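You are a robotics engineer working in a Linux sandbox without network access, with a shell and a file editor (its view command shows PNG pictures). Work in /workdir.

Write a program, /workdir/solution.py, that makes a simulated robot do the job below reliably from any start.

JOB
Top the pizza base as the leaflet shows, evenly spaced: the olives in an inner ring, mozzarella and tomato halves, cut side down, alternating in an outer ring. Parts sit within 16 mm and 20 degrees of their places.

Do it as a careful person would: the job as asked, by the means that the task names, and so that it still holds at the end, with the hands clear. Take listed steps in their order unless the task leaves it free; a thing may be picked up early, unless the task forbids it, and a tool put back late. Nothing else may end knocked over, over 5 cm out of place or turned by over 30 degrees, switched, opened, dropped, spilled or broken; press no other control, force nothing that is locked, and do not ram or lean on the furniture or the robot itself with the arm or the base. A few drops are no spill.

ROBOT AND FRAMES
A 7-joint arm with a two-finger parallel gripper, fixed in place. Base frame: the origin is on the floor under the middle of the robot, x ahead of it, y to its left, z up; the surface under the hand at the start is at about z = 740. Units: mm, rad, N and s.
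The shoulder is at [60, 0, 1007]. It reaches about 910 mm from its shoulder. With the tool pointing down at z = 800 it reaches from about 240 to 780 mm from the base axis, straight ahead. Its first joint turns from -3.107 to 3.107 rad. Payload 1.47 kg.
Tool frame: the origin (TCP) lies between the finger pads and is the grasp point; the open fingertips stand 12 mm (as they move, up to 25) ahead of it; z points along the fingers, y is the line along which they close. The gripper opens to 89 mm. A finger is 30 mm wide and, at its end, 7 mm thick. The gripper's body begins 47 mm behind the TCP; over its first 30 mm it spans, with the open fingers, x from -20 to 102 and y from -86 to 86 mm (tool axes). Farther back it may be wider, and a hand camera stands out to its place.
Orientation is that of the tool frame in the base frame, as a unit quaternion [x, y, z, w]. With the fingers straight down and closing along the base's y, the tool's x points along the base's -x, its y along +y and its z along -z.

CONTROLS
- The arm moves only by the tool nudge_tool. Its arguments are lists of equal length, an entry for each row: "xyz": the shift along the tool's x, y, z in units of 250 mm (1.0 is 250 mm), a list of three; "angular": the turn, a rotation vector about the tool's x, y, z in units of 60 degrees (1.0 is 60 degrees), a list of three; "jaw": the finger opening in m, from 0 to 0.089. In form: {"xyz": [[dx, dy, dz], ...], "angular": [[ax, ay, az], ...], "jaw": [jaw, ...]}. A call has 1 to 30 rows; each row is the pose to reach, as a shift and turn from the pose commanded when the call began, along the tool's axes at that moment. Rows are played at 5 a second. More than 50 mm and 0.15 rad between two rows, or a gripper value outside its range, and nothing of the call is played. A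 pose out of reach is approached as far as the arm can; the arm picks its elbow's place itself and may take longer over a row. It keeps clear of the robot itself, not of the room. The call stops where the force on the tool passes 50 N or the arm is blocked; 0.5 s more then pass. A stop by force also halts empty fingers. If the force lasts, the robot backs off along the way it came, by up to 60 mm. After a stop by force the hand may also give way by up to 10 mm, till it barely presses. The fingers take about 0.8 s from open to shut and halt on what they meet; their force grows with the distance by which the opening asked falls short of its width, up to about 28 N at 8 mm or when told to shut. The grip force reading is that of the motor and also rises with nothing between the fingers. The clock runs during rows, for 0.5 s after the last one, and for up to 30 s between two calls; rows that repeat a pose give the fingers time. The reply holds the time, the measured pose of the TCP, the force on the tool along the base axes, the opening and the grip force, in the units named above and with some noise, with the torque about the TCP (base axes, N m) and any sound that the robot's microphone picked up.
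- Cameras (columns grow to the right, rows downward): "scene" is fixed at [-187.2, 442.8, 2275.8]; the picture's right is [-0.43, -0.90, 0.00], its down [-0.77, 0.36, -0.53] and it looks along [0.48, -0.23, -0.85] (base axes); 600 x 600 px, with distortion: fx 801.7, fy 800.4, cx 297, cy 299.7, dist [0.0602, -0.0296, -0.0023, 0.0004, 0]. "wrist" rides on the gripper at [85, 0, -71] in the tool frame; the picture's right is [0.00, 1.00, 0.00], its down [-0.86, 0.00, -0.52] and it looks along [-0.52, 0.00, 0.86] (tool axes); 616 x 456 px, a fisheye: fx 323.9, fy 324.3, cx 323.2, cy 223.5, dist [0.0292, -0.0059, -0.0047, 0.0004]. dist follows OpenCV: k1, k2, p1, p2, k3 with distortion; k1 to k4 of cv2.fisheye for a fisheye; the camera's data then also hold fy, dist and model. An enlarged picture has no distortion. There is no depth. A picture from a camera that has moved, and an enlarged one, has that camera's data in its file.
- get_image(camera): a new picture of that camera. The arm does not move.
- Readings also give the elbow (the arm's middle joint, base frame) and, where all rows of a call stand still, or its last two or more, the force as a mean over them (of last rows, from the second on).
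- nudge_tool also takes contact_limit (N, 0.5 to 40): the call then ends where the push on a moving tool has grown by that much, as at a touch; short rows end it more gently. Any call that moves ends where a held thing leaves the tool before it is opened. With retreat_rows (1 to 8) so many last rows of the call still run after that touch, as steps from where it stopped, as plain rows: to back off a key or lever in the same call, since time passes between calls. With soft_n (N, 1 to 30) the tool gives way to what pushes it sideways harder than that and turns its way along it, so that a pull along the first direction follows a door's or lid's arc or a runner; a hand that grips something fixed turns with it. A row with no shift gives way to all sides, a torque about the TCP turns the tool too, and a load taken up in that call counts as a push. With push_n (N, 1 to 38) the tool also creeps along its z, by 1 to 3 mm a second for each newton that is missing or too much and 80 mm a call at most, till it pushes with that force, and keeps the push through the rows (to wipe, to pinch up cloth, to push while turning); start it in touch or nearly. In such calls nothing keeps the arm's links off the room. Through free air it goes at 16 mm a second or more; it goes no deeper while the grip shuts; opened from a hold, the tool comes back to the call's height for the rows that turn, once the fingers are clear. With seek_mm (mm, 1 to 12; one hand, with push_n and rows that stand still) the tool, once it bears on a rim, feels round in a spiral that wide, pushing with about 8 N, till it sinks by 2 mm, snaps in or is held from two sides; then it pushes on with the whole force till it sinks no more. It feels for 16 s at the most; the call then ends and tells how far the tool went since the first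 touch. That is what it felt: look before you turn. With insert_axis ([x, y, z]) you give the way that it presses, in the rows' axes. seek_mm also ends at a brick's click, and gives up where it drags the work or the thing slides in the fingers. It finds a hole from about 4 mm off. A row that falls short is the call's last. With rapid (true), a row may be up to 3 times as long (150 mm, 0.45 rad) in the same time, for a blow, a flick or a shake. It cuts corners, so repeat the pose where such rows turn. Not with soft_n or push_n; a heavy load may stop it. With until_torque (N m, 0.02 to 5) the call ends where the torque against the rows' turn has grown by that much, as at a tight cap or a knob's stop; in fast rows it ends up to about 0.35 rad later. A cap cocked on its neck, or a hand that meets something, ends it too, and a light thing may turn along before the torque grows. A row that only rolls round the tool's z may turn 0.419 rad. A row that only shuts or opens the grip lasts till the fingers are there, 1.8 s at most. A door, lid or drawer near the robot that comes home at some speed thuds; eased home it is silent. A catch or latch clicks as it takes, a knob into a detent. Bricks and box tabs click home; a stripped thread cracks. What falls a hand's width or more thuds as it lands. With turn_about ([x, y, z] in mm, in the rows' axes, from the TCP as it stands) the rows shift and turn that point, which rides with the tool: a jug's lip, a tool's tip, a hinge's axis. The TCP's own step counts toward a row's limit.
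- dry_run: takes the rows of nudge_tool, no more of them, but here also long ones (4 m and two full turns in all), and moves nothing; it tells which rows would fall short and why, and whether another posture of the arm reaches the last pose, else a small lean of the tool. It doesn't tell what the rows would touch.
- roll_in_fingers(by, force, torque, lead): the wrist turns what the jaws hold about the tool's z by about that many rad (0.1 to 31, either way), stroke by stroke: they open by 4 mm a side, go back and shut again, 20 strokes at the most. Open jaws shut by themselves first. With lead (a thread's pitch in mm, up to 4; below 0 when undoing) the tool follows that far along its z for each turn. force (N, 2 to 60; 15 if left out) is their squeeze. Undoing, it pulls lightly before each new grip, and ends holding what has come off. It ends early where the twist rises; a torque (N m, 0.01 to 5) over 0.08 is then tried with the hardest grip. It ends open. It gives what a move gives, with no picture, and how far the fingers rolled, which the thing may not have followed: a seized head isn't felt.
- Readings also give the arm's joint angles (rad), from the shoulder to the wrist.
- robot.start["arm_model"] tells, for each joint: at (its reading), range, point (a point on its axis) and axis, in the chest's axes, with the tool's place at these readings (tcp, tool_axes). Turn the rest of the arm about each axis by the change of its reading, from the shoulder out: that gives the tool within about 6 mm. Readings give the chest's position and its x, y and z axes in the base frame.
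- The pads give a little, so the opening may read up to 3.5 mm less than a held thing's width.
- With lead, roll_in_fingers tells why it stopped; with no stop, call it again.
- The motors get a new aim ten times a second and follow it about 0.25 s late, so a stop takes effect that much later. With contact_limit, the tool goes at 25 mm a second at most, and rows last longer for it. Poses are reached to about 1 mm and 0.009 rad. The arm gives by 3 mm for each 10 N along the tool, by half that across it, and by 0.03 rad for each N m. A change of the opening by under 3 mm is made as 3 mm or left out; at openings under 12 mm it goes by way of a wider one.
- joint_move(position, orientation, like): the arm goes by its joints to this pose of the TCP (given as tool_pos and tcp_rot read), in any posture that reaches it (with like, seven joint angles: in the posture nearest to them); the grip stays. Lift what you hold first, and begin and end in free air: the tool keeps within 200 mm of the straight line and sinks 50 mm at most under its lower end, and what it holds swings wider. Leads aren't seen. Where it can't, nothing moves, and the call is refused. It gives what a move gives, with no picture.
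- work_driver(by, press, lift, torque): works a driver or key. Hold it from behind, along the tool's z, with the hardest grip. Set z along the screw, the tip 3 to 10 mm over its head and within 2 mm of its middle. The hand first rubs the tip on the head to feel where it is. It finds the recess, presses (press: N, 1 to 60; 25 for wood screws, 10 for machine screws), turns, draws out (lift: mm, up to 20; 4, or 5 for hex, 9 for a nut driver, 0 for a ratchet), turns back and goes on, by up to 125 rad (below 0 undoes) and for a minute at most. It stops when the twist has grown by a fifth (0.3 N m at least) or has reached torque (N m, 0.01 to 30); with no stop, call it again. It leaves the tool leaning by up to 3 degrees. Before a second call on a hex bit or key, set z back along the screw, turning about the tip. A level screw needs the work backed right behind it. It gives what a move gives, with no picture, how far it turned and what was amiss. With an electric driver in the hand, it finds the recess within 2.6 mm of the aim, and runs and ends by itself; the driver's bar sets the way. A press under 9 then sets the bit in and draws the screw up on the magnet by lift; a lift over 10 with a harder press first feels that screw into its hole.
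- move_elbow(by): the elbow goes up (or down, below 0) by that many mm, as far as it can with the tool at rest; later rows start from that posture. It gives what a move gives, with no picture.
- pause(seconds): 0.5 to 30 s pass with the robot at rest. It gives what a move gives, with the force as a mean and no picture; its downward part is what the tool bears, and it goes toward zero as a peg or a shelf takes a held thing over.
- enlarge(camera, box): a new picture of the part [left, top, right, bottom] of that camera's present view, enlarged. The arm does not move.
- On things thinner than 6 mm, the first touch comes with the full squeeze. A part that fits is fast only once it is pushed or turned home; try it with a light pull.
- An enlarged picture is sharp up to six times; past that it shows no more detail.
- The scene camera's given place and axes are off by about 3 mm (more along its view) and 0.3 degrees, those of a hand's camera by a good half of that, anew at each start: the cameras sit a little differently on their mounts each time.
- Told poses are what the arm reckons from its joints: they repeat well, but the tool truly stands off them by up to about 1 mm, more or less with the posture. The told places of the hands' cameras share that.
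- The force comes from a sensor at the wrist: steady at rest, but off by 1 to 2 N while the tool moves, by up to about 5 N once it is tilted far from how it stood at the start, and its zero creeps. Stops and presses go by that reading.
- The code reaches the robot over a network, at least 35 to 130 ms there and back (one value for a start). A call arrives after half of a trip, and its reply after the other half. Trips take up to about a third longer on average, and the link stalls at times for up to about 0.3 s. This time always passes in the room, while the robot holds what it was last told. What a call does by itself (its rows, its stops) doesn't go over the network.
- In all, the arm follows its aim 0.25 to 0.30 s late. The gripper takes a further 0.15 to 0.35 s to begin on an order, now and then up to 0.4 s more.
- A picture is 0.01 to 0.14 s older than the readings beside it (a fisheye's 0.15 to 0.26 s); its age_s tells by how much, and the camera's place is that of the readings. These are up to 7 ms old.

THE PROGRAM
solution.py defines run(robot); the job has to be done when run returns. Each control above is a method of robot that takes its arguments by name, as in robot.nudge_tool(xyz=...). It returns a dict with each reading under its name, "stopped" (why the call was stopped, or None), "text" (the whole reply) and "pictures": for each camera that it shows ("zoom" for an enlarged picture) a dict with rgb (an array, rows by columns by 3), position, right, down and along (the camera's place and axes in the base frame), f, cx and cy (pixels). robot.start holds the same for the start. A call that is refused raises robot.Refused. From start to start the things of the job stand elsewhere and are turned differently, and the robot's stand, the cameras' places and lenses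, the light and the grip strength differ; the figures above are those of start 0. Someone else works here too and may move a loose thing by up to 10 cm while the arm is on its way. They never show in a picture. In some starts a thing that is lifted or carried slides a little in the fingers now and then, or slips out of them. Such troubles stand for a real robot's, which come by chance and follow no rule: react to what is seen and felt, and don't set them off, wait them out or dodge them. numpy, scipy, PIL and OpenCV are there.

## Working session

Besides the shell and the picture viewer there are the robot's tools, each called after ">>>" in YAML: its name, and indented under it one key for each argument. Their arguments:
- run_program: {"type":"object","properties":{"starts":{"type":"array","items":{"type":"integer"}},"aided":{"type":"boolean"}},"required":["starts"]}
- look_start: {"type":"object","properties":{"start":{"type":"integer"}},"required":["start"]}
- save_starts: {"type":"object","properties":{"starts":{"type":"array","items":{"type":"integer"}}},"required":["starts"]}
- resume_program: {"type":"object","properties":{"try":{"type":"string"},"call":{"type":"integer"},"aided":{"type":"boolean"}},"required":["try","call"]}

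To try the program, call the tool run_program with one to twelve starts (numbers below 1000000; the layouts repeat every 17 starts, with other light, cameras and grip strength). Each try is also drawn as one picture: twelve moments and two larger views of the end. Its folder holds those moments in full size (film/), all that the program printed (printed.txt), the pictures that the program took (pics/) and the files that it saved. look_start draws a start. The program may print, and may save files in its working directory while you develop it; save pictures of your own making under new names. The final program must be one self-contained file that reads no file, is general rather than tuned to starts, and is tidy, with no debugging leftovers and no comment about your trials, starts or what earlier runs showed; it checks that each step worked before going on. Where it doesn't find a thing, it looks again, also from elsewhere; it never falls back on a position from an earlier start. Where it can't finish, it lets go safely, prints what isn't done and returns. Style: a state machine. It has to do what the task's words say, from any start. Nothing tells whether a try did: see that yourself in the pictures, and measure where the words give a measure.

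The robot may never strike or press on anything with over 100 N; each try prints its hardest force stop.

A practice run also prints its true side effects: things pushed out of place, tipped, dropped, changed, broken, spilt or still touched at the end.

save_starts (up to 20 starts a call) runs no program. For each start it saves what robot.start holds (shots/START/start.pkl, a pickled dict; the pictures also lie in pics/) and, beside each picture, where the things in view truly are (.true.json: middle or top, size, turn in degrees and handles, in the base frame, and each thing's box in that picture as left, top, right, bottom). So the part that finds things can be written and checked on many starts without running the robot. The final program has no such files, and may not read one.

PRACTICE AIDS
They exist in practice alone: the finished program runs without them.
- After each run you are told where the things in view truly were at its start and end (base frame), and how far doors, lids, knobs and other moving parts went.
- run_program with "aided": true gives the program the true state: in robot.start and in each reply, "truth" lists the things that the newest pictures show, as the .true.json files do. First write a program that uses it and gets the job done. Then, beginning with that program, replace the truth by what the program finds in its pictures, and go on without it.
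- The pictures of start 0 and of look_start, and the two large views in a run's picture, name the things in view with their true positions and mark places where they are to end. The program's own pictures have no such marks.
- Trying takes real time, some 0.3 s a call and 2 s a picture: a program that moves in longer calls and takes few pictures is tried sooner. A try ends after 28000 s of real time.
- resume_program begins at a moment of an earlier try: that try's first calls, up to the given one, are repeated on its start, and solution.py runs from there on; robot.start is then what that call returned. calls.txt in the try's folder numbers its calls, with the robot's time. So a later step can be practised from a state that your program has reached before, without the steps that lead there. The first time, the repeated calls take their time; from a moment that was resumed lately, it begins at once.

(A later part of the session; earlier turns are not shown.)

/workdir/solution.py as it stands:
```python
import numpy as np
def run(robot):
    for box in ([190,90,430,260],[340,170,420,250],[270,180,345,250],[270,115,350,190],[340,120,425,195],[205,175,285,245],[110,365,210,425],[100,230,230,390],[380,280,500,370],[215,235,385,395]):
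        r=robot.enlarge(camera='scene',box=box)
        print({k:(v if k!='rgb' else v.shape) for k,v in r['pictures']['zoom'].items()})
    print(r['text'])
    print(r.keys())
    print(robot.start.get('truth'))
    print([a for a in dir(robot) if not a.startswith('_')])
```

>>> run_program:
  starts: [2]
  aided: true

```text
start 2: the program ran to its end; ended at 1 s after 10 calls; force stops 0; side effects: none; picture: runs/003_start2/film.png
truly, at the start (base frame, mm): pizza base middle [605.0, -70.0, 764.0], turned -90.0 degrees; black olive middle [577.0, -289.0, 767.0], turned -90.0 degrees; black olive middle [573.0, -348.0, 767.0], turned -23.0 degrees; black olive middle [577.0, -409.0, 767.0], turned 44.0 degrees; black olive middle [633.0, -291.0, 767.0], turned 111.0 degrees; black olive middle [637.0, -352.0, 767.0], turned 178.0 degrees; black olive middle [634.0, -409.0, 767.0], turned -115.0 degrees; mozzarella ball middle [655.0, 270.0, 769.0], turned -90.0 degrees; mozzarella ball middle [651.0, 212.0, 769.0], turned -23.0 degrees; mozzarella ball middle [655.0, 151.0, 769.0], turned 44.0 degrees; mozzarella ball middle [711.0, 269.0, 769.0], turned 111.0 degrees; mozzarella ball middle [715.0, 208.0, 769.0], turned 178.0 degrees; mozzarella ball middle [711.0, 151.0, 769.0], turned -115.0 degrees; cherry tomato half middle [504.0, 209.0, 768.0], turned 101.0 degrees; cherry tomato half middle [431.0, 229.0, 756.0], turned 24.0 degrees; cherry tomato half middle [411.0, 145.0, 750.0], turned -133.0 degrees
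truly, at the end (base frame, mm): pizza base middle [605.0, -70.0, 764.0], turned -90.0 degrees; black olive middle [577.0, -289.0, 767.0], turned -90.0 degrees; black olive middle [573.0, -348.0, 767.0], turned -23.0 degrees; black olive middle [577.0, -409.0, 767.0], turned 44.0 degrees; black olive middle [633.0, -291.0, 767.0], turned 111.0 degrees; black olive middle [637.0, -352.0, 767.0], turned 178.0 degrees; black olive middle [634.0, -409.0, 767.0], turned -115.0 degrees; mozzarella ball middle [655.0, 270.0, 769.0], turned -90.0 degrees; mozzarella ball middle [651.0, 212.0, 769.0], turned -23.0 degrees; mozzarella ball middle [655.0, 151.0, 769.0], turned 44.0 degrees; mozzarella ball middle [711.0, 269.0, 769.0], turned 111.0 degrees; mozzarella ball middle [715.0, 208.0, 769.0], turned 178.0 degrees; mozzarella ball middle [711.0, 151.0, 769.0], turned -115.0 degrees; cherry tomato half middle [504.0, 209.0, 768.0], turned 101.0 degrees; cherry tomato half middle [431.0, 229.0, 756.0], turned 24.0 degrees; cherry tomato half middle [411.0, 145.0, 750.0], turned -133.0 degrees
gb': (600, 600, 3)}
3.53 times; it has an f, cx and cy of its own
dict_keys(['stopped', 'text', '3.53 times; it has an f, cx and cy of its own', 'truth', 'pictures'])
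[{'name': 'pizza base', 'centre': [605.0, -70.0, 764.0], 'size': [264.0, 264.0, 14.0], 'yaw': -90.0, 'tilt': 0, 'foot_top_z': [757.0, 771.0]}, {'name': 'black olive', 'centre': [577.0, -289.0, 767.0], 'size': [25.0, 19.0, 19.0], 'yaw': -90.0, 'tilt': 0, 'foot_top_z': [758.0, 777.0]}, {'name': 'black olive', 'centre': [573.0, -348.0, 767.0], 'size': [25.0, 19.0, 19.0], 'yaw': -23.0, 'tilt': 0, 'foot_top_z': [758.0, 777.0]}, {'name': 'black olive', 'centre': [577.0, -409.0, 767.0], 'size': [25.0, 19.0, 19.0], 'yaw': 44.0, 'tilt': 0, 'foot_top_z': [758.0, 777.0]}, {'name': 'black olive', 'centre': [633.0, -291.0, 767.0], 'size': [25.0, 19.0, 19.0], 'yaw': 111.0, 'tilt': 0, 'foot_top_z': [758.0, 777.0]}, {'name': 'black olive', 'centre': [637.0, -352.0, 767.0], 'size': [25.0, 19.0, 19.0], 'yaw': 178.0, 'tilt': 0, 'foot_top_z': [758.0, 777.0]}, {'name': 'black olive', 'centre': [634.0, -409.0, 767.0], 'size': [25.0, 19.0, 19.0], 'yaw': -115.0, 'tilt': 0, 'foot_top_z': [758.0, 777.0]}, {'name': 'mozzarella ball', 'centre': [655.0, 270.0, 769.0], 'size': [30.0, 28.0, 22.0], 'yaw': -90.0, 'tilt': 0, 'foot_top_z': [758.0, 780.0]}, {'name': 'mozzarella ball', 'centre': [651.0, 212.0, 769.0], 'size': [30.0, 28.0, 22.0], 'yaw': -23.0, 'tilt': 0, 'foot_top_z': [758.0, 780.0]}, {'name': 'mozzarella ball', 'centre': [655.0, 151.0, 769.0], 'size': [30.0, 28.0, 22.0], 'yaw': 44.0, 'tilt': 0, 'foot_top_z': [758.0, 780.0]}, {'name': 'mozzarella ball', 'centre': [711.0, 269.0, 769.0], 'size': [30.0, 28.0, 22.0], 'yaw': 111.0, 'tilt': 0, 'foot_top_z': [758.0, 780.0]}, {'name': 'mozzarella ball', 'centre': [715.0, 208.0, 769.0], 'size': [30.0, 28.0, 22.0], 'yaw': 178.0, 'tilt': 0, 'foot_top_z': [758.0, 780.0]}, {'name': 'mozzarella ball', 'centre': [711.0, 151.0, 769.0], 'size': [30.0, 28.0,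 22.0], 'yaw': -115.0, 'tilt': 0, 'foot_top_z': [758.0, 780.0]}, {'name': 'cherry tomato half', 'centre': [504.0, 209.0, 768.0], 'size': [28.0, 26.0, 20.0], 'yaw': 101.0, 'tilt': 0, 'foot_top_z': [758.0, 778.0]}, {'name': 'cherry tomato half', 'centre': [431.0, 229.0, 756.0], 'size': [28.0, 26.0, 20.0], 'yaw': 24.0, 'tilt': 37, 'foot_top_z': [737.0, 774.0]}, {'name': 'cherry tomato half', 'centre': [411.0, 145.0, 750.0], 'size': [28.0, 26.0, 20.0], 'yaw': -133.0, 'tilt': 180, 'foot_top_z': [740.0, 760.0]}]
['Refused', 'start']
```

```bash
cd /workdir; ls runs/003_start2 runs/003_start2/pics; cat runs/003_start2/calls.txt; head -c 1500 runs/003_start2/printed.txt; cat > my/mont.py <<'EOF'
import sys, cv2, numpy as np
def mont(files,out,cols=3,size=600):
    ims=[]
    for f in files:
        im=cv2.imread(f) if isinstance(f,str) else f
        s=size/max(im.shape[:2]); im=cv2.resize(im,None,fx=s,fy=s,interpolation=cv2.INTER_AREA if s<1 else cv2.INTER_CUBIC)
        if isinstance(f,str): cv2.putText(im,f.split('/')[-1][:-4],(5,18),0,0.55,(0,255,255),1)
        ims.append(im)
    h=max(i.shape[0] for i in ims); w=max(i.shape[1] for i in ims)
    ims=[np.pad(i,((0,h-i.shape[0]),(0,w-i.shape[1]),(0,0))) for i in ims]
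    while len(ims)%cols: ims.append(np.zeros_like(ims[0]))
    cv2.imwrite(out,np.vstack([np.hstack(ims[i:i+cols]) for i in range(0,len(ims),cols)]))
if __name__=='__main__':
    mont(sys.argv[4:],sys.argv[1],int(sys.argv[2]),int(sys.argv[3]))
EOF
python3 my/mont.py my/a.png 3 560 $(ls runs/003_start2/pics/*zoom*.png | head -9)
```

```text
runs/003_start2:
calls.txt
film
film.png
pics
printed.txt
solution.py

runs/003_start2/pics:
000_scene.json
000_scene.png
000_wrist.json
000_wrist.png
001_zoom.json
001_zoom.png
002_zoom.json
002_zoom.png
003_zoom.json
003_zoom.png
004_zoom.json
004_zoom.png
005_zoom.json
005_zoom.png
006_zoom.json
006_zoom.png
007_zoom.json
007_zoom.png
008_zoom.json
008_zoom.png
009_zoom.json
009_zoom.png
010_zoom.json
010_zoom.png
1 0.1 s enlarge
2 0.2 s enlarge
3 0.3 s enlarge
4 0.4 s enlarge
5 0.5 s enlarge
6 0.7 s enlarge
7 0.8 s enlarge
8 0.9 s enlarge
9 1.0 s enlarge
10 1.1 s enlarge
{'position': array([  43.7, -102.6, 2242.2]), 'right': array([ 0.0652, -0.9979,  0.    ]), 'down': array([-0.9264, -0.0606, -0.3716]), 'along': array([ 0.3709,  0.0242, -0.9284]), 'f': 2008.1, 'cx': 267.6, 'cy': 611.0, 'age_s': 0.059, 'rgb': (600, 600, 3)}
{'position': array([  43.7, -102.6, 2242.2]), 'right': array([ 0.0652, -0.9979,  0.    ]), 'down': array([-0.9264, -0.0606, -0.3716]), 'along': array([ 0.3709,  0.0242, -0.9284]), 'f': 6020.1, 'cx': -321.9, 'cy': 972.7, 'age_s': 0.112, 'rgb': (600, 600, 3)}
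{'position': array([  43.7, -102.6, 2242.2]), 'right': array([ 0.0652, -0.9979,  0.    ]), 'down': array([-0.9264, -0.0606, -0.3716]), 'along': array([ 0.3709,  0.0242, -0.9284]), 'f': 6422.3, 'cx': 215.9, 'cy': 978.2, 'age_s': 0.089, 'rgb': (600, 600, 3)}
{'position': array([  43.7, -102.6, 2242.2]), 'right': array([ 0.0652, -0.9979,  0.    ]), 'down': array([-0.9264, -0.0606, -0.3716]), 'along': array([ 0.3709,  0.0242, -0.9284]), 'f': 6026.2, 'cx': 202.6, 'cy': 1403.8, 'age_s': 0.077, 'rgb': (600, 600, 3)}
{'position': array([  43.7, -102.6, 2242.2]), 'right': array([ 0.0652, -0.9979,  0.    ]), 'down': array([-0.9264, -0.0606, -0.3716]), 'along': array([ 0.3709,  0.0242, -0.9284]), 'f': 5670.7, 'cx': -302.7, 'cy': 1302.9, 'age_s': 0.12, 'rgb': (600, 600, 3)}
{'position': array([  43.7, -102.6, 2242.2]), 'right': array([ 0.0652, -0.9979,  0.    ]), 'down': array([-0.9264, -0.0606, -0.3716]), 'along': array([ 0.3709,  0.0242, -0.9284]), 'f': 6020.1, 'cx': 689.6, 'cy': 
```

View /workdir/my/a.png

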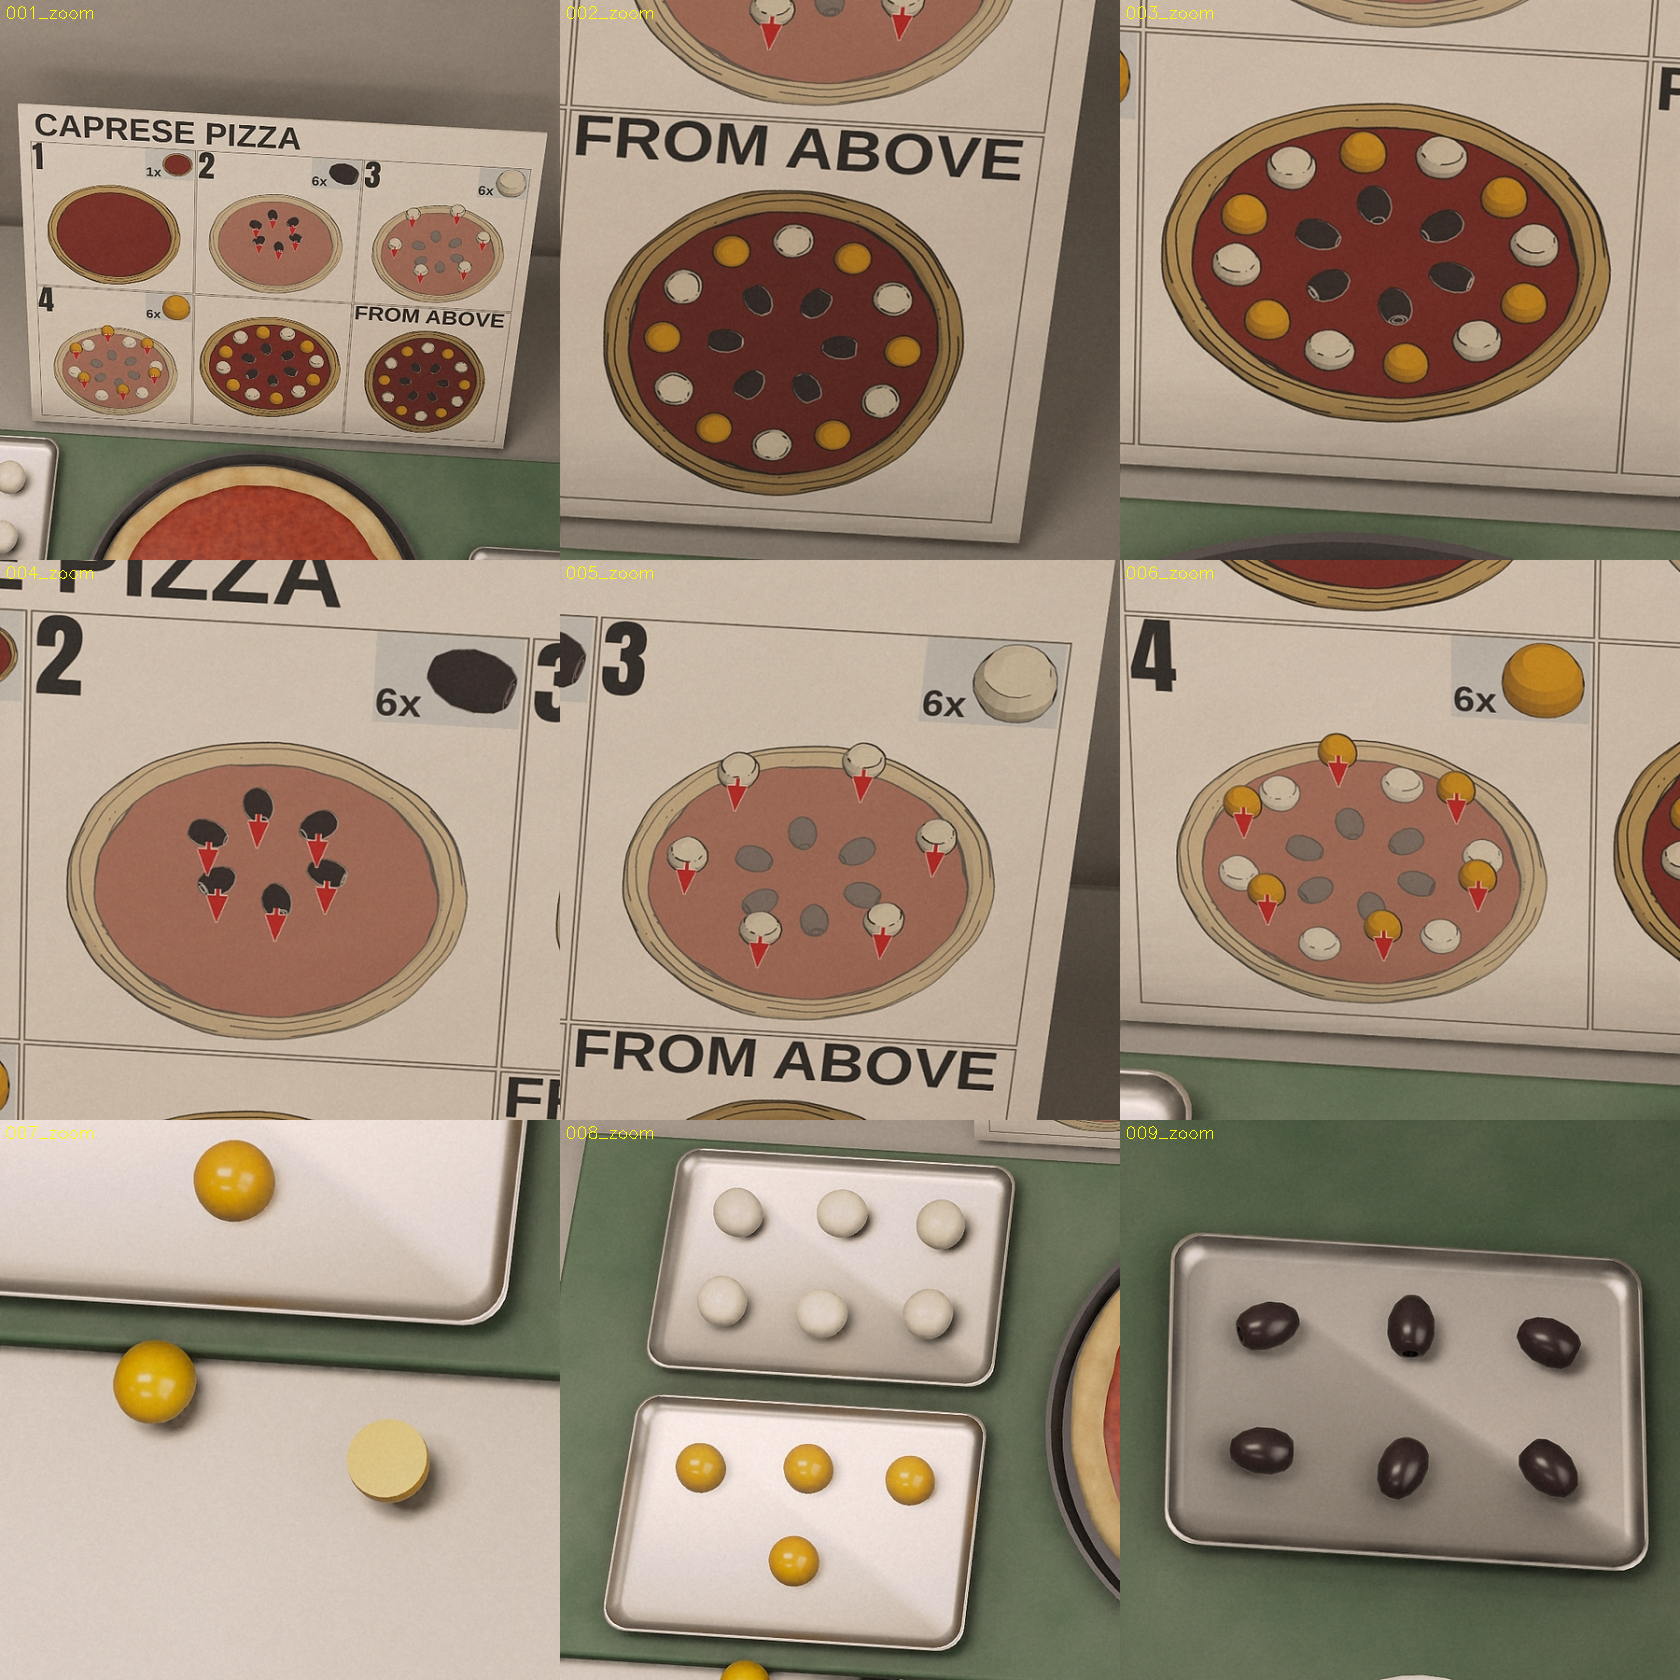

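View /workdir/runs/003_start2/film.png

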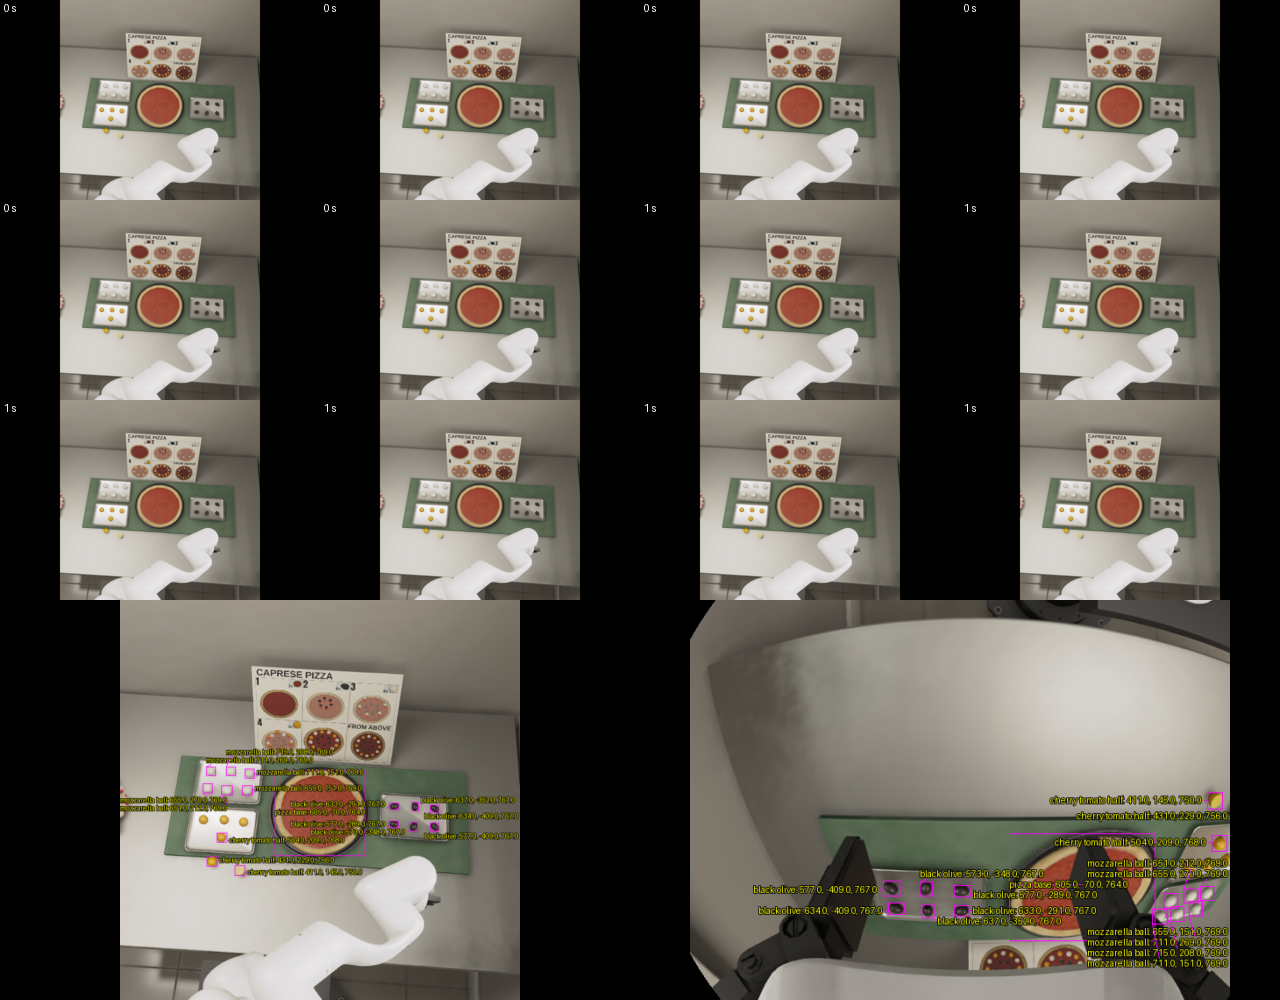

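View /workdir/runs/003_start2/pics/002_zoom.png

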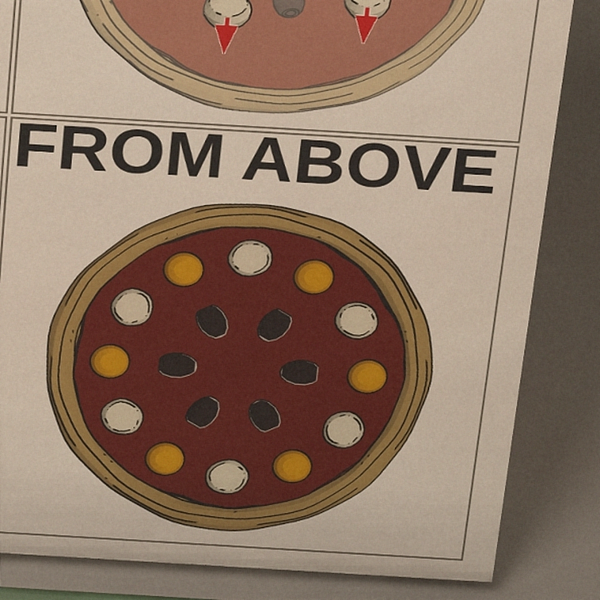

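```bash
cd /workdir; python3 -c "
import pickle, numpy as np
for s in range(17):
    d=pickle.load(open(f'shots/{s}/start.pkl','rb'))
    w=d['pictures']['wrist']; c=d['pictures']['scene']
    from scipy.spatial.transform import Rotation as R
    Rm=R.from_quat(d['tcp_rot']).as_matrix()
    print(s,d['chest position'],np.round(Rm.T@(w['position']-d['tool_pos']),1),np.round(Rm.T@w['along'],3),w['f'],w['rgb'].shape,w['model'],c['position'],c['f'],c['rgb'].shape,c['model'],d['joint angles'])
"
```

```text
0 [-0.0, 0.2, 1007.0] [ 85.4   0.3 -70.5] [-0.518 -0.001  0.856] 323.9 (456, 616, 3) fisheye [-187.2  442.8 2275.8] 801.7 (600, 600, 3) radial [1.628, -0.785, -1.276, 1.944, -0.745, 1.504, -2.618]
1 [-0.0, 0.1, 1007.0] [ 85.4  -0.4 -70.9] [-0.517  0.     0.856] 323.9 (456, 616, 3) fisheye [  36.7  548.2 2236. ] 801.7 (600, 600, 3) radial [-0.73, -0.257, 0.215, 2.072, 0.056, 1.321, 2.606]
2 [-0.1, 0.1, 1006.9] [ 85.    0.9 -70.5] [-0.517  0.003  0.856] 323.9 (456, 616, 3) fisheye [  43.7 -102.6 2242.2] 801.7 (600, 600, 3) radial [-0.85, -0.387, 0.002, 2.334, 0.0, 1.196, 2.29]
3 [0.1, -0.0, 1007.0] [ 84.5  -0.3 -70.3] [-0.517  0.001  0.856] 323.9 (456, 616, 3) fisheye [ 204.6 -415.3 2155.9] 801.7 (600, 600, 3) radial [0.538, -0.014, 0.007, 1.97, -0.003, 1.189, -2.599]
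4 [0.0, 0.1, 1006.8] [ 85.3  -0.5 -70.6] [-0.517 -0.001  0.856] 323.9 (456, 616, 3) fisheye [ 175.6 -237.2 2191. ] 801.7 (600, 600, 3) radial [0.721, -0.222, -0.056, 1.885, -0.012, 1.477, -2.475]
5 [0.0, -0.0, 1007.0] [ 84.7   0.4 -70.7] [-0.516 -0.001  0.857] 323.9 (456, 616, 3) fisheye [ 133.7  171.9 2257.3] 801.7 (600, 600, 3) radial [-0.789, -0.051, 0.002, 1.99, 0.0, 1.203, 2.354]
6 [-0.1, 0.1, 1007.0] [ 85.8  -0.2 -70.5] [-0.518 -0.001  0.855] 323.9 (456, 616, 3) fisheye [  52.1  690.1 2167.1] 801.7 (600, 600, 3) radial [-0.682, -0.237, 0.145, 1.991, 0.035, 1.386, 2.594]
7 [-0.1, -0.1, 1007.1] [ 84.7   0.1 -70.1] [-0.517  0.     0.856] 323.9 (456, 616, 3) fisheye [ 104.9  409.2 2243.5] 801.7 (600, 600, 3) radial [1.398, -0.787, -0.744, 2.096, -0.501, 1.667, -2.372]
8 [-0.2, -0.0, 1007.1] [ 85.3  -0.5 -70.6] [-0.518  0.002  0.855] 323.9 (456, 616, 3) fisheye [-135.1   77.1 2273.2] 801.7 (600, 600, 3) radial [1.442, -0.745, -0.918, 2.059, -0.571, 1.59, -2.478]
9 [0.1, 0.1, 1007.1] [ 84.8  -0.8 -70.5] [-0.517  0.     0.856] 323.9 (456, 616, 3) fisheye [ 166.8  -37.8 2232.1] 801.7 (600, 600, 3) radial [-0.621, -0.394, 0.124, 2.168, 0.049, 1.365, 2.625]
10 [0.1, -0.1, 1007.1] [ 84.8   0.  -70.5] [-0.519  0.     0.855] 323.9 (456, 616, 3) fisheye [ 143.1 -124.5 2224.8] 801.7 (600, 600, 3) radial [-0.74, -0.255, 0.288, 2.093, 0.077, 1.292, 2.662]
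11 [-0.0, 0.1, 1006.8] [ 85.7  -0.1 -70.8] [-0.517 -0.     0.856] 323.9 (456, 616, 3) fisheye [ -28.8  498.6 2253.4] 801.7 (600, 600, 3) radial [1.115, -0.6, -0.593, 2.377, -0.335, 1.297, -2.44]
12 [-0.2, 0.0, 1007.1] [ 85.3  -0.4 -70.9] [-0.517  0.     0.856] 323.9 (456, 616, 3) fisheye [ 113.6  577.2 2228.6] 801.7 (600, 600, 3) radial [1.147, -0.452, -0.572, 2.264, -0.251, 1.274, -2.447]
13 [-0.1, 0.1, 1006.9] [ 85.    0.5 -70.5] [-0.517  0.001  0.856] 323.9 (456, 616, 3) fisheye [ -54.6   81.5 2278.8] 801.7 (600, 600, 3) radial [1.471, -1.133, -0.717, 2.107, -0.695, 1.951, -2.325]
14 [0.0, 0.0, 1007.0] [ 85.4   0.1 -70.4] [-0.516  0.002  0.856] 323.9 (456, 616, 3) fisheye [ 200.4 -175.4 2215.4] 801.7 (600, 600, 3) radial [0.773, 0.038, 0.026, 1.751, -0.002, 1.356, -2.34]
15 [-0.1, 0.3, 1006.8] [ 84.5   0.1 -70.7] [-0.518 -0.     0.855] 323.9 (456, 616, 3) fisheye [ 140.5 -299.8 2187.1] 801.7 (600, 600, 3) radial [1.407, -0.714, -1.157, 2.063, -0.648, 1.445, -2.686]
16 [-0.2, 0.0, 1007.1] [ 84.8  -0.5 -70.6] [-0.518 -0.001  0.855] 323.9 (456, 616, 3) fisheye [ -50.2  316.8 2269.8] 801.7 (600, 600, 3) radial [1.395, -0.771, -0.735, 2.11, -0.487, 1.648, -2.363]
```

```bash
cd /workdir; cat > my/leaf.py <<'EOF'
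import cv2, numpy as np
from scipy import ndimage as ndi
im=cv2.imread('runs/003_start2/pics/002_zoom.png').astype(float)
b,g,r=im[...,0],im[...,1],im[...,2]
approx=[(366,376),(356,321),(314,276),(250,258),(183,270),(131,307),(110,361),(122,415),(165,460),(227,476),(292,466),(343,429)]
def cen(mask,p):
    l,n=ndi.label(ndi.binary_fill_holes(mask&(np.hypot(*(np.mgrid[:600,:600]-np.array(p)[::-1,None,None]))<24)))
    k=l[p[1],p[0]]; y,x=np.nonzero(l==k); return x.mean(),y.mean()
pts=np.array([cen(ndi.binary_closing(g>70,iterations=2),p) for p in approx])
a=np.radians(np.arange(12)*30)
H,_=cv2.findHomography(pts,np.c_[np.cos(a),-np.sin(a)]*220+400)
print(np.abs(cv2.perspectiveTransform(pts[None],H)[0]-(np.c_[np.cos(a),-np.sin(a)]*220+400)).max())
w=cv2.warpPerspective(im.astype(np.uint8),H,(800,800),flags=cv2.INTER_CUBIC)
cv2.imwrite('my/a.png',w)
w=w.astype(float);b,g,r=w[...,0],w[...,1],w[...,2]
m=ndi.binary_fill_holes(ndi.binary_closing((r-b)/(r+1)>0.35,iterations=3)); l,n=ndi.label(m); m=l==l[400,400]
y,x=np.nonzero(m); R=np.sqrt(m.sum()/np.pi); print('outer',R,x.mean(),y.mean(),x.min(),x.max(),y.min(),y.max())
s=264/max(x.max()-x.min(),y.max()-y.min()); print('ring',220*s)
m=ndi.binary_opening((r<70)&(np.hypot(*(np.mgrid[:800,:800]-400))<160),iterations=3); l,n=ndi.label(m)
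for k in range(1,n+1):
    y,x=np.nonzero(l==k); ev,V=np.linalg.eigh(np.cov(x,-y)); print(np.hypot(x.mean()-400,y.mean()-400)*s,np.degrees(np.arctan2(400-y.mean(),x.mean()-400)),np.degrees(np.arctan(V[1,1]/V[0,1])),4*np.sqrt(ev)*s)
EOF
python3 my/leaf.py
cat > my/base.py <<'EOF'
import time, pickle
import numpy as np, cv2
from scipy.spatial.transform import Rotation as Rot
def tool(psi,tilt=0.):
    c,s=np.cos(psi),np.sin(psi)
    return np.array([[c,s,0],[s,-c,0],[0,0,-1.]])@Rot.from_rotvec([0,tilt,0]).as_matrix()
class A:
    def __init__(s,robot):
        s.robot=robot; s.take(robot.start); s.jaw=s.r['finger_gap']
    def take(s,r):
        s.r=r; s.p=np.array(r['tool_pos'],float); s.R=Rot.from_quat(r['tcp_rot']).as_matrix(); return r
    def show(s,tag):
        r=s.r; print(tag,r['time_s'],r['tool_pos'],r['ft_force'],r['finger_gap'],r['finger_force'],r['stopped'],r.get('joint angles'),list(r.get('pictures',{})),round(time.time()%1e4,1))
    def go(s,p=None,R=None,jaw=None,step=40,hold=0,**kw):
        p=s.p if p is None else np.array(p,float); R=s.R if R is None else R
        if jaw is not None: s.jaw=jaw
        d=s.R.T@(p-s.p); w=Rot.from_matrix(s.R.T@R).as_rotvec()
        n=max(1,int(np.ceil(max(np.linalg.norm(d)/step,np.linalg.norm(w)/0.13))))
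        t=list(np.arange(1,n+1)/n)+[1]*hold
        return s.take(s.robot.nudge_tool(xyz=[list(d*k/250) for k in t],angular=[list(w*k/np.radians(60)) for k in t],jaw=[s.jaw/1000]*len(t),**kw))
    def jm(s,p,R,like=None):
        kw={} if like is None else dict(like=like)
        return s.take(s.robot.joint_move(position=list(map(float,p)),orientation=list(Rot.from_matrix(R).as_quat()),**kw))
    def zoom(s,P,half=60):
        pic=s.robot.get_image(camera='wrist')['pictures']['wrist']
        v=np.array([pic['right'],pic['down'],pic['along']])@(np.array(P)-pic['position'])
        th=np.arctan2(np.hypot(v[0],v[1]),v[2]); u=np.array([pic['cx'],pic['cy']])+pic['f']*th*v[:2]/np.hypot(v[0],v[1])
        return s.robot.enlarge(camera='wrist',box=[int(u[0]-half),int(u[1]-half),int(u[0]+half),int(u[1]+half)])
EOF
cat my/base.py > solution.py; cat >> solution.py <<'EOF'
def run(robot):
    a=A(robot); a.show('start')
    a.jm([380,-50,900],tool(0),[0,0,0,1.5,0,1.3,0]); a.show('jm'); print(a.r['text'])
    a.go([340,-50,790],tool(0)); a.show('go'); print(a.r['text'])
    for jaw in (89,60,40,30,20,0):
        a.go([340,-50,772],tool(0),jaw=jaw,hold=5); a.show('up')
        a.go([340,-50,745],tool(0),step=2,contact_limit=3); a.show('touch %d'%jaw)
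    print(a.r['text'])
    a.go([340,-50,830],tool(0),jaw=60)
    for P in ([411,145,750],[431,229,756],[504,209,768]):
        for psi in (0,90):
            a.go([P[0],P[1],P[2]+60],tool(np.radians(psi))); a.show('look'); a.zoom(P,55)
    a.go([450,150,850],tool(np.radians(90),np.radians(20)))
    a.go([411,100,780],tool(np.radians(90),np.radians(45))); a.show('side'); a.zoom([411,145,750],70)
EOF
```

```text
0.25568346385171026
outer 328.1697355668143 399.83143925399384 400.10086452776096 72 728 76 731
ring 88.53658536585367
43.10126318519208 120.51249260003807 -54.81296495085832 [18.16070028 26.02550754]
42.10994396476449 61.097730082522695 58.91560030809376 [19.73410305 24.77523717]
43.08056894390016 179.2462531610959 -6.335443111871104 [18.99806009 25.70535262]
41.93906852733767 1.0554209699323567 -4.4405342794662745 [19.61699452 24.89126189]
42.36718187646768 -121.09867389097629 59.87613015529775 [19.73575687 24.82139285]
41.631363162329414 -60.57045931353915 -55.37606418739767 [18.43886614 25.6688759 ]
```

>>> run_program:
  starts: [2]

```text
start 2: the program ran to its end; ended at 52 s after 37 calls; force stops 0; side effects: topping board is still touched; picture: runs/004_start2/film.png
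truly, at the start (base frame, mm): pizza base middle [605.0, -70.0, 764.0], turned -90.0 degrees; black olive middle [577.0, -289.0, 767.0], turned -90.0 degrees; black olive middle [573.0, -348.0, 767.0], turned -23.0 degrees; black olive middle [577.0, -409.0, 767.0], turned 44.0 degrees; black olive middle [633.0, -291.0, 767.0], turned 111.0 degrees; black olive middle [637.0, -352.0, 767.0], turned 178.0 degrees; black olive middle [634.0, -409.0, 767.0], turned -115.0 degrees; mozzarella ball middle [655.0, 270.0, 769.0], turned -90.0 degrees; mozzarella ball middle [651.0, 212.0, 769.0], turned -23.0 degrees; mozzarella ball middle [655.0, 151.0, 769.0], turned 44.0 degrees; mozzarella ball middle [711.0, 269.0, 769.0], turned 111.0 degrees; mozzarella ball middle [715.0, 208.0, 769.0], turned 178.0 degrees; mozzarella ball middle [711.0, 151.0, 769.0], turned -115.0 degrees; cherry tomato half middle [504.0, 209.0, 768.0], turned 101.0 degrees; cherry tomato half middle [431.0, 229.0, 756.0], turned 24.0 degrees; cherry tomato half middle [411.0, 145.0, 750.0], turned -133.0 degrees
truly, at the end (base frame, mm): pizza base middle [605.0, -70.0, 764.0], turned -90.0 degrees; black olive middle [577.0, -289.0, 767.0], turned -90.0 degrees; black olive middle [573.0, -348.0, 767.0], turned -23.0 degrees; black olive middle [577.0, -409.0, 767.0], turned 44.0 degrees; black olive middle [633.0, -291.0, 767.0], turned 111.0 degrees; black olive middle [637.0, -352.0, 767.0], turned 178.0 degrees; black olive middle [634.0, -409.0, 767.0], turned -115.0 degrees; mozzarella ball middle [655.0, 270.0, 769.0], turned -90.0 degrees; mozzarella ball middle [651.0, 212.0, 769.0], turned -23.0 degrees; mozzarella ball middle [655.0, 151.0, 769.0], turned 44.0 degrees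; mozzarella ball middle [711.0, 269.0, 769.0], turned 111.0 degrees; mozzarella ball middle [715.0, 208.0, 769.0], turned 178.0 degrees; mozzarella ball middle [711.0, 151.0, 769.0], turned -115.0 degrees; cherry tomato half middle [504.0, 209.0, 768.0], turned 101.0 degrees; cherry tomato half middle [431.0, 229.0, 756.0], turned 24.0 degrees; cherry tomato half middle [411.0, 145.0, 750.0], turned -133.0 degrees
0.0, 0.3, 0.4] 30.0 0.1 stopped in row 5: the force on the tool changed by as much as was asked; the commanded pose now lies on the row's line, as far along as the tool got [1.11, -0.731, -1.513, 2.805, -1.171, 0.812, 0.641] [] 7574.5
up 21.7 [339.5, -50.0, 772.2] [-0.2, -0.1, 0.1] 20.0 0.0 None [1.073, -0.752, -1.477, 2.806, -1.145, 0.836, 0.607] [] 7575.6
touch 20 23.4 [340.4, -50.1, 766.2] [-0.3, -0.1, 0.2] 20.0 0.0 stopped in row 5: the force on the tool changed by as much as was asked; the commanded pose now lies on the row's line, as far along as the tool got [1.105, -0.735, -1.515, 2.803, -1.164, 0.81, 0.62] [] 7576.6
up 25.2 [339.4, -49.8, 771.4] [0.1, -0.2, -0.2] 0.0 18.8 None [1.068, -0.738, -1.471, 2.815, -1.157, 0.82, 0.627] [] 7578.2
touch 0 26.9 [340.5, -50.2, 764.9] [-0.2, -0.1, 0.6] 0.0 19.5 stopped in row 6: the force on the tool changed by as much as was asked; the commanded pose now lies on the row's line, as far along as the tool got [1.103, -0.721, -1.517, 2.81, -1.176, 0.792, 0.639] [] 7579.4
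time_s: 26.9
tool_pos: [340.5, -50.2, 764.9]
tcp_rot: [1.0, -0.002, 0.003, 0.001]
ft_force: [-0.2, -0.1, 0.6]
wrist_torque: [0.01, -0.01, 0.0]
finger_gap: 0.0
finger_force: 19.5
joint angles: [1.103, -0.721, -1.517, 2.81, -1.176, 0.792, 0.639]
elbow: [21.0, -193.9, 1229.0]
joints allow a turn about the tool's z of: [2.967, -3.84]
chest position: [-0.1, 0.1, 1006.9]
chest axes: [[1.0, 0.0, 0.0], [0.0, 1.0, 0.0], [0.0, 0.0, 1.0]]
stopped in row 6: the force on the tool changed by as much as was asked; the commanded pose now lies on the row's line, as far along as the tool got
look 31.1 [412.5, 144.3, 810.7] [0.1, -0.1, -0.2] 60.0 0.1 None [1.946, -0.426, -1.595, 2.522, -0.672, 0.728, 0.887] [] 7582.1
look 35.3 [410.4, 145.3, 810.0] [-0.1, -0.1, -0.2] 60.0 0.0 None [1.95, -0.785, -1.566, 2.489, -1.025, 0.97, -0.44] [] 7587.4
look 38.8 [430.7, 229.1, 815.9] [0.0, -0.2, -0.1] 60.0 0.1 None [2.435, -0.478, -1.869, 2.318, -0.661, 0.796, 1.031] [] 7591.6
look 42.2 [431.6, 229.2, 815.9] [-0.1, -0.2, 0.0] 60.0 0.0 None [2.33, -0.778, -1.709, 2.286, -0.977, 0.997, -0.339] [] 7595.8
look 45.7 [503.8, 208.4, 828.3] [-0.2, 0.0, -0.2] 60.0 0.0 None [2.508, -0.599, -1.983, 2.096, -0.705, 0.918, 0.934] [] 7599.6
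look 49.3 [503.2, 209.0, 827.1] [-0.1, 0.4, -0.2] 60.0 0.0 None [2.396, -0.855, -1.784, 2.068, -0.979, 1.105, -0.469] [] 7603.3
side 52.2 [410.9, 100.1, 781.0] [-0.2, -0.4, 3.1] 60.5 0.1 None [1.454, -1.384, -1.857, 2.56, -0.965, 0.752, -1.131] [] 7607.5
```

```bash
cd /workdir; head -50 runs/004_start2/printed.txt | cut -c1-260 | sed 's/stopped in row.*got/STOP/'; ls runs/004_start2/pics | grep png | tr '\n' ' '; python3 my/mont.py my/a.png 4 450 $(ls runs/004_start2/pics/*zoom*.png) $(ls runs/004_start2/pics/*wrist*.png | tail -5)
```

```text
start 0.0 [298.5, -271.3, 998.3] [0.0, 0.0, 0.0] 88.8 0.1 None [-0.85, -0.387, 0.002, 2.334, 0.0, 1.196, 2.29] ['scene', 'wrist'] 7561.5
jm 2.9 [380.0, -49.4, 899.9] [0.0, -0.3, 0.2] 88.8 0.0 None [1.037, -0.906, -1.07, 2.583, -0.822, 1.241, 0.525] [] 7563.4
time_s: 2.9
tool_pos: [380.0, -49.4, 899.9]
tcp_rot: [1.0, -0.001, 0.001, 0.002]
ft_force: [0.0, -0.3, 0.2]
wrist_torque: [0.03, -0.01, -0.01]
finger_gap: 88.8
finger_force: 0.0
joint angles: [1.037, -0.906, -1.07, 2.583, -0.822, 1.241, 0.525]
elbow: [-10.0, -209.0, 1207.9]
chest position: [-0.1, 0.1, 1006.9]
chest axes: [[1.0, 0.0001, 0.0], [-0.0001, 1.0, 0.0], [0.0, 0.0, 1.0]]
go 4.1 [339.8, -49.9, 790.6] [-0.6, 0.1, -0.1] 88.8 0.0 None [1.018, -0.831, -1.381, 2.805, -1.108, 0.937, 0.595] [] 7564.1
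time_s: 4.1
tool_pos: [339.8, -49.9, 790.6]
tcp_rot: [1.0, 0.002, -0.001, -0.004]
ft_force: [-0.6, 0.1, -0.1]
wrist_torque: [-0.03, -0.07, -0.01]
finger_gap: 88.8
finger_force: 0.0
joint angles: [1.018, -0.831, -1.381, 2.805, -1.108, 0.937, 0.595]
elbow: [-6.0, -206.0, 1212.0]
joints allow a turn about the tool's z of: [2.967, -3.84]
chest position: [-0.1, 0.1, 1006.9]
chest axes: [[1.0, 0.0, 0.0], [0.0, 1.0, 0.0], [0.0, 0.0, 1.0]]
up 6.0 [339.4, -50.1, 771.7] [-0.1, 0.1, 0.1] 88.8 0.1 None [1.082, -0.777, -1.48, 2.806, -1.175, 0.862, 0.641] [] 7565.2
touch 89 8.9 [340.0, -50.3, 752.8] [-0.6, 0.1, 0.4] 88.8 0.0 STOP [1.169, -0.742, -1.6, 2.796, -1.241, 0.796, 0.67]
up 10.8 [340.2, -50.5, 772.2] [-0.2, 0.1, 0.0] 60.0 0.1 None [1.082, -0.764, -1.478, 2.805, -1.162, 0.852, 0.625] [] 7568.3
touch 60 12.8 [340.5, -48.9, 761.8] [0.0, -0.3, 0.4] 60.0 0.1 STOP [1.124, -0.738, -1.541, 2.806, -1.204, 0.803, 0.6
up 14.6 [340.0, -51.3, 771.7] [-0.1, -0.1, -0.2] 40.0 0.1 None [1.08, -0.756, -1.478, 2.805, -1.157, 0.845, 0.62] [] 7570.9
touch 40 16.4 [340.1, -51.0, 764.8] [-0.4, 0.0, 0.7] 40.0 0.3 STOP [1.11, -0.738, -1.52, 2.803, -1.18, 0.817, 0.634]
up 18.3 [340.0, -49.9, 772.4] [0.0, 0.0, 0.0] 30.0 0.1 None [1.079, -0.749, -1.471, 2.806, -1.148, 0.84, 0.628] [] 7573.2
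touch 30 19.9 [339.9, -49.5, 765.6] [0.0, 0.3, 0.4] 30.0 0.1 STOP [1.11, -0.731, -1.513, 2.805, -1.171, 0.812, 0.641
up 21.7 [339.5, -50.0, 772.2] [-0.2, -0.1, 0.1] 20.0 0.0 None [1.073, -0.752, -1.477, 2.806, -1.145, 0.836, 0.607] [] 7575.6
touch 20 23.4 [340.4, -50.1, 766.2] [-0.3, -0.1, 0.2] 20.0 0.0 STOP [1.105, -0.735, -1.515, 2.803, -1.164, 0.81, 0.6
up 25.2 [339.4, -49.8, 771.4] [0.1, -0.2, -0.2] 0.0 18.8 None [1.068, -0.738, -1.471, 2.815, -1.157, 0.82, 0.627] [] 7578.2
touch 0 26.9 [340.5, -50.2, 764.9] [-0.2, -0.1, 0.6] 0.0 19.5 STOP [1.103, -0.721, -1.517, 2.81, -1.176, 0.792, 0.63
time_s: 26.9
tool_pos: [340.5, -50.2, 764.9]
tcp_rot: [1.0, -0.002, 0.003, 0.001]
ft_force: [-0.2, -0.1, 0.6]
wrist_torque: [0.01, -0.01, 0.0]
finger_gap: 0.0
finger_force: 19.5
joint angles: [1.103, -0.721, -1.517, 2.81, -1.176, 0.792, 0.639]
elbow: [21.0, -193.9, 1229.0]
joints allow a turn about the tool's z of: [2.967, -3.84]
chest position: [-0.1, 0.1, 1006.9]
chest axes: [[1.0, 0.0, 0.0], [0.0, 1.0, 0.0], [0.0, 0.0, 1.0]]
000_scene.png 000_wrist.png 022_wrist.png 023_zoom.png 026_wrist.png 027_zoom.png 029_wrist.png 030_zoom.png 033_wrist.png 034_zoom.png 036_wrist.png 037_zoom.png 040_wrist.png 041_zoom.png 044_wrist.png 045_zoom.png 
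```

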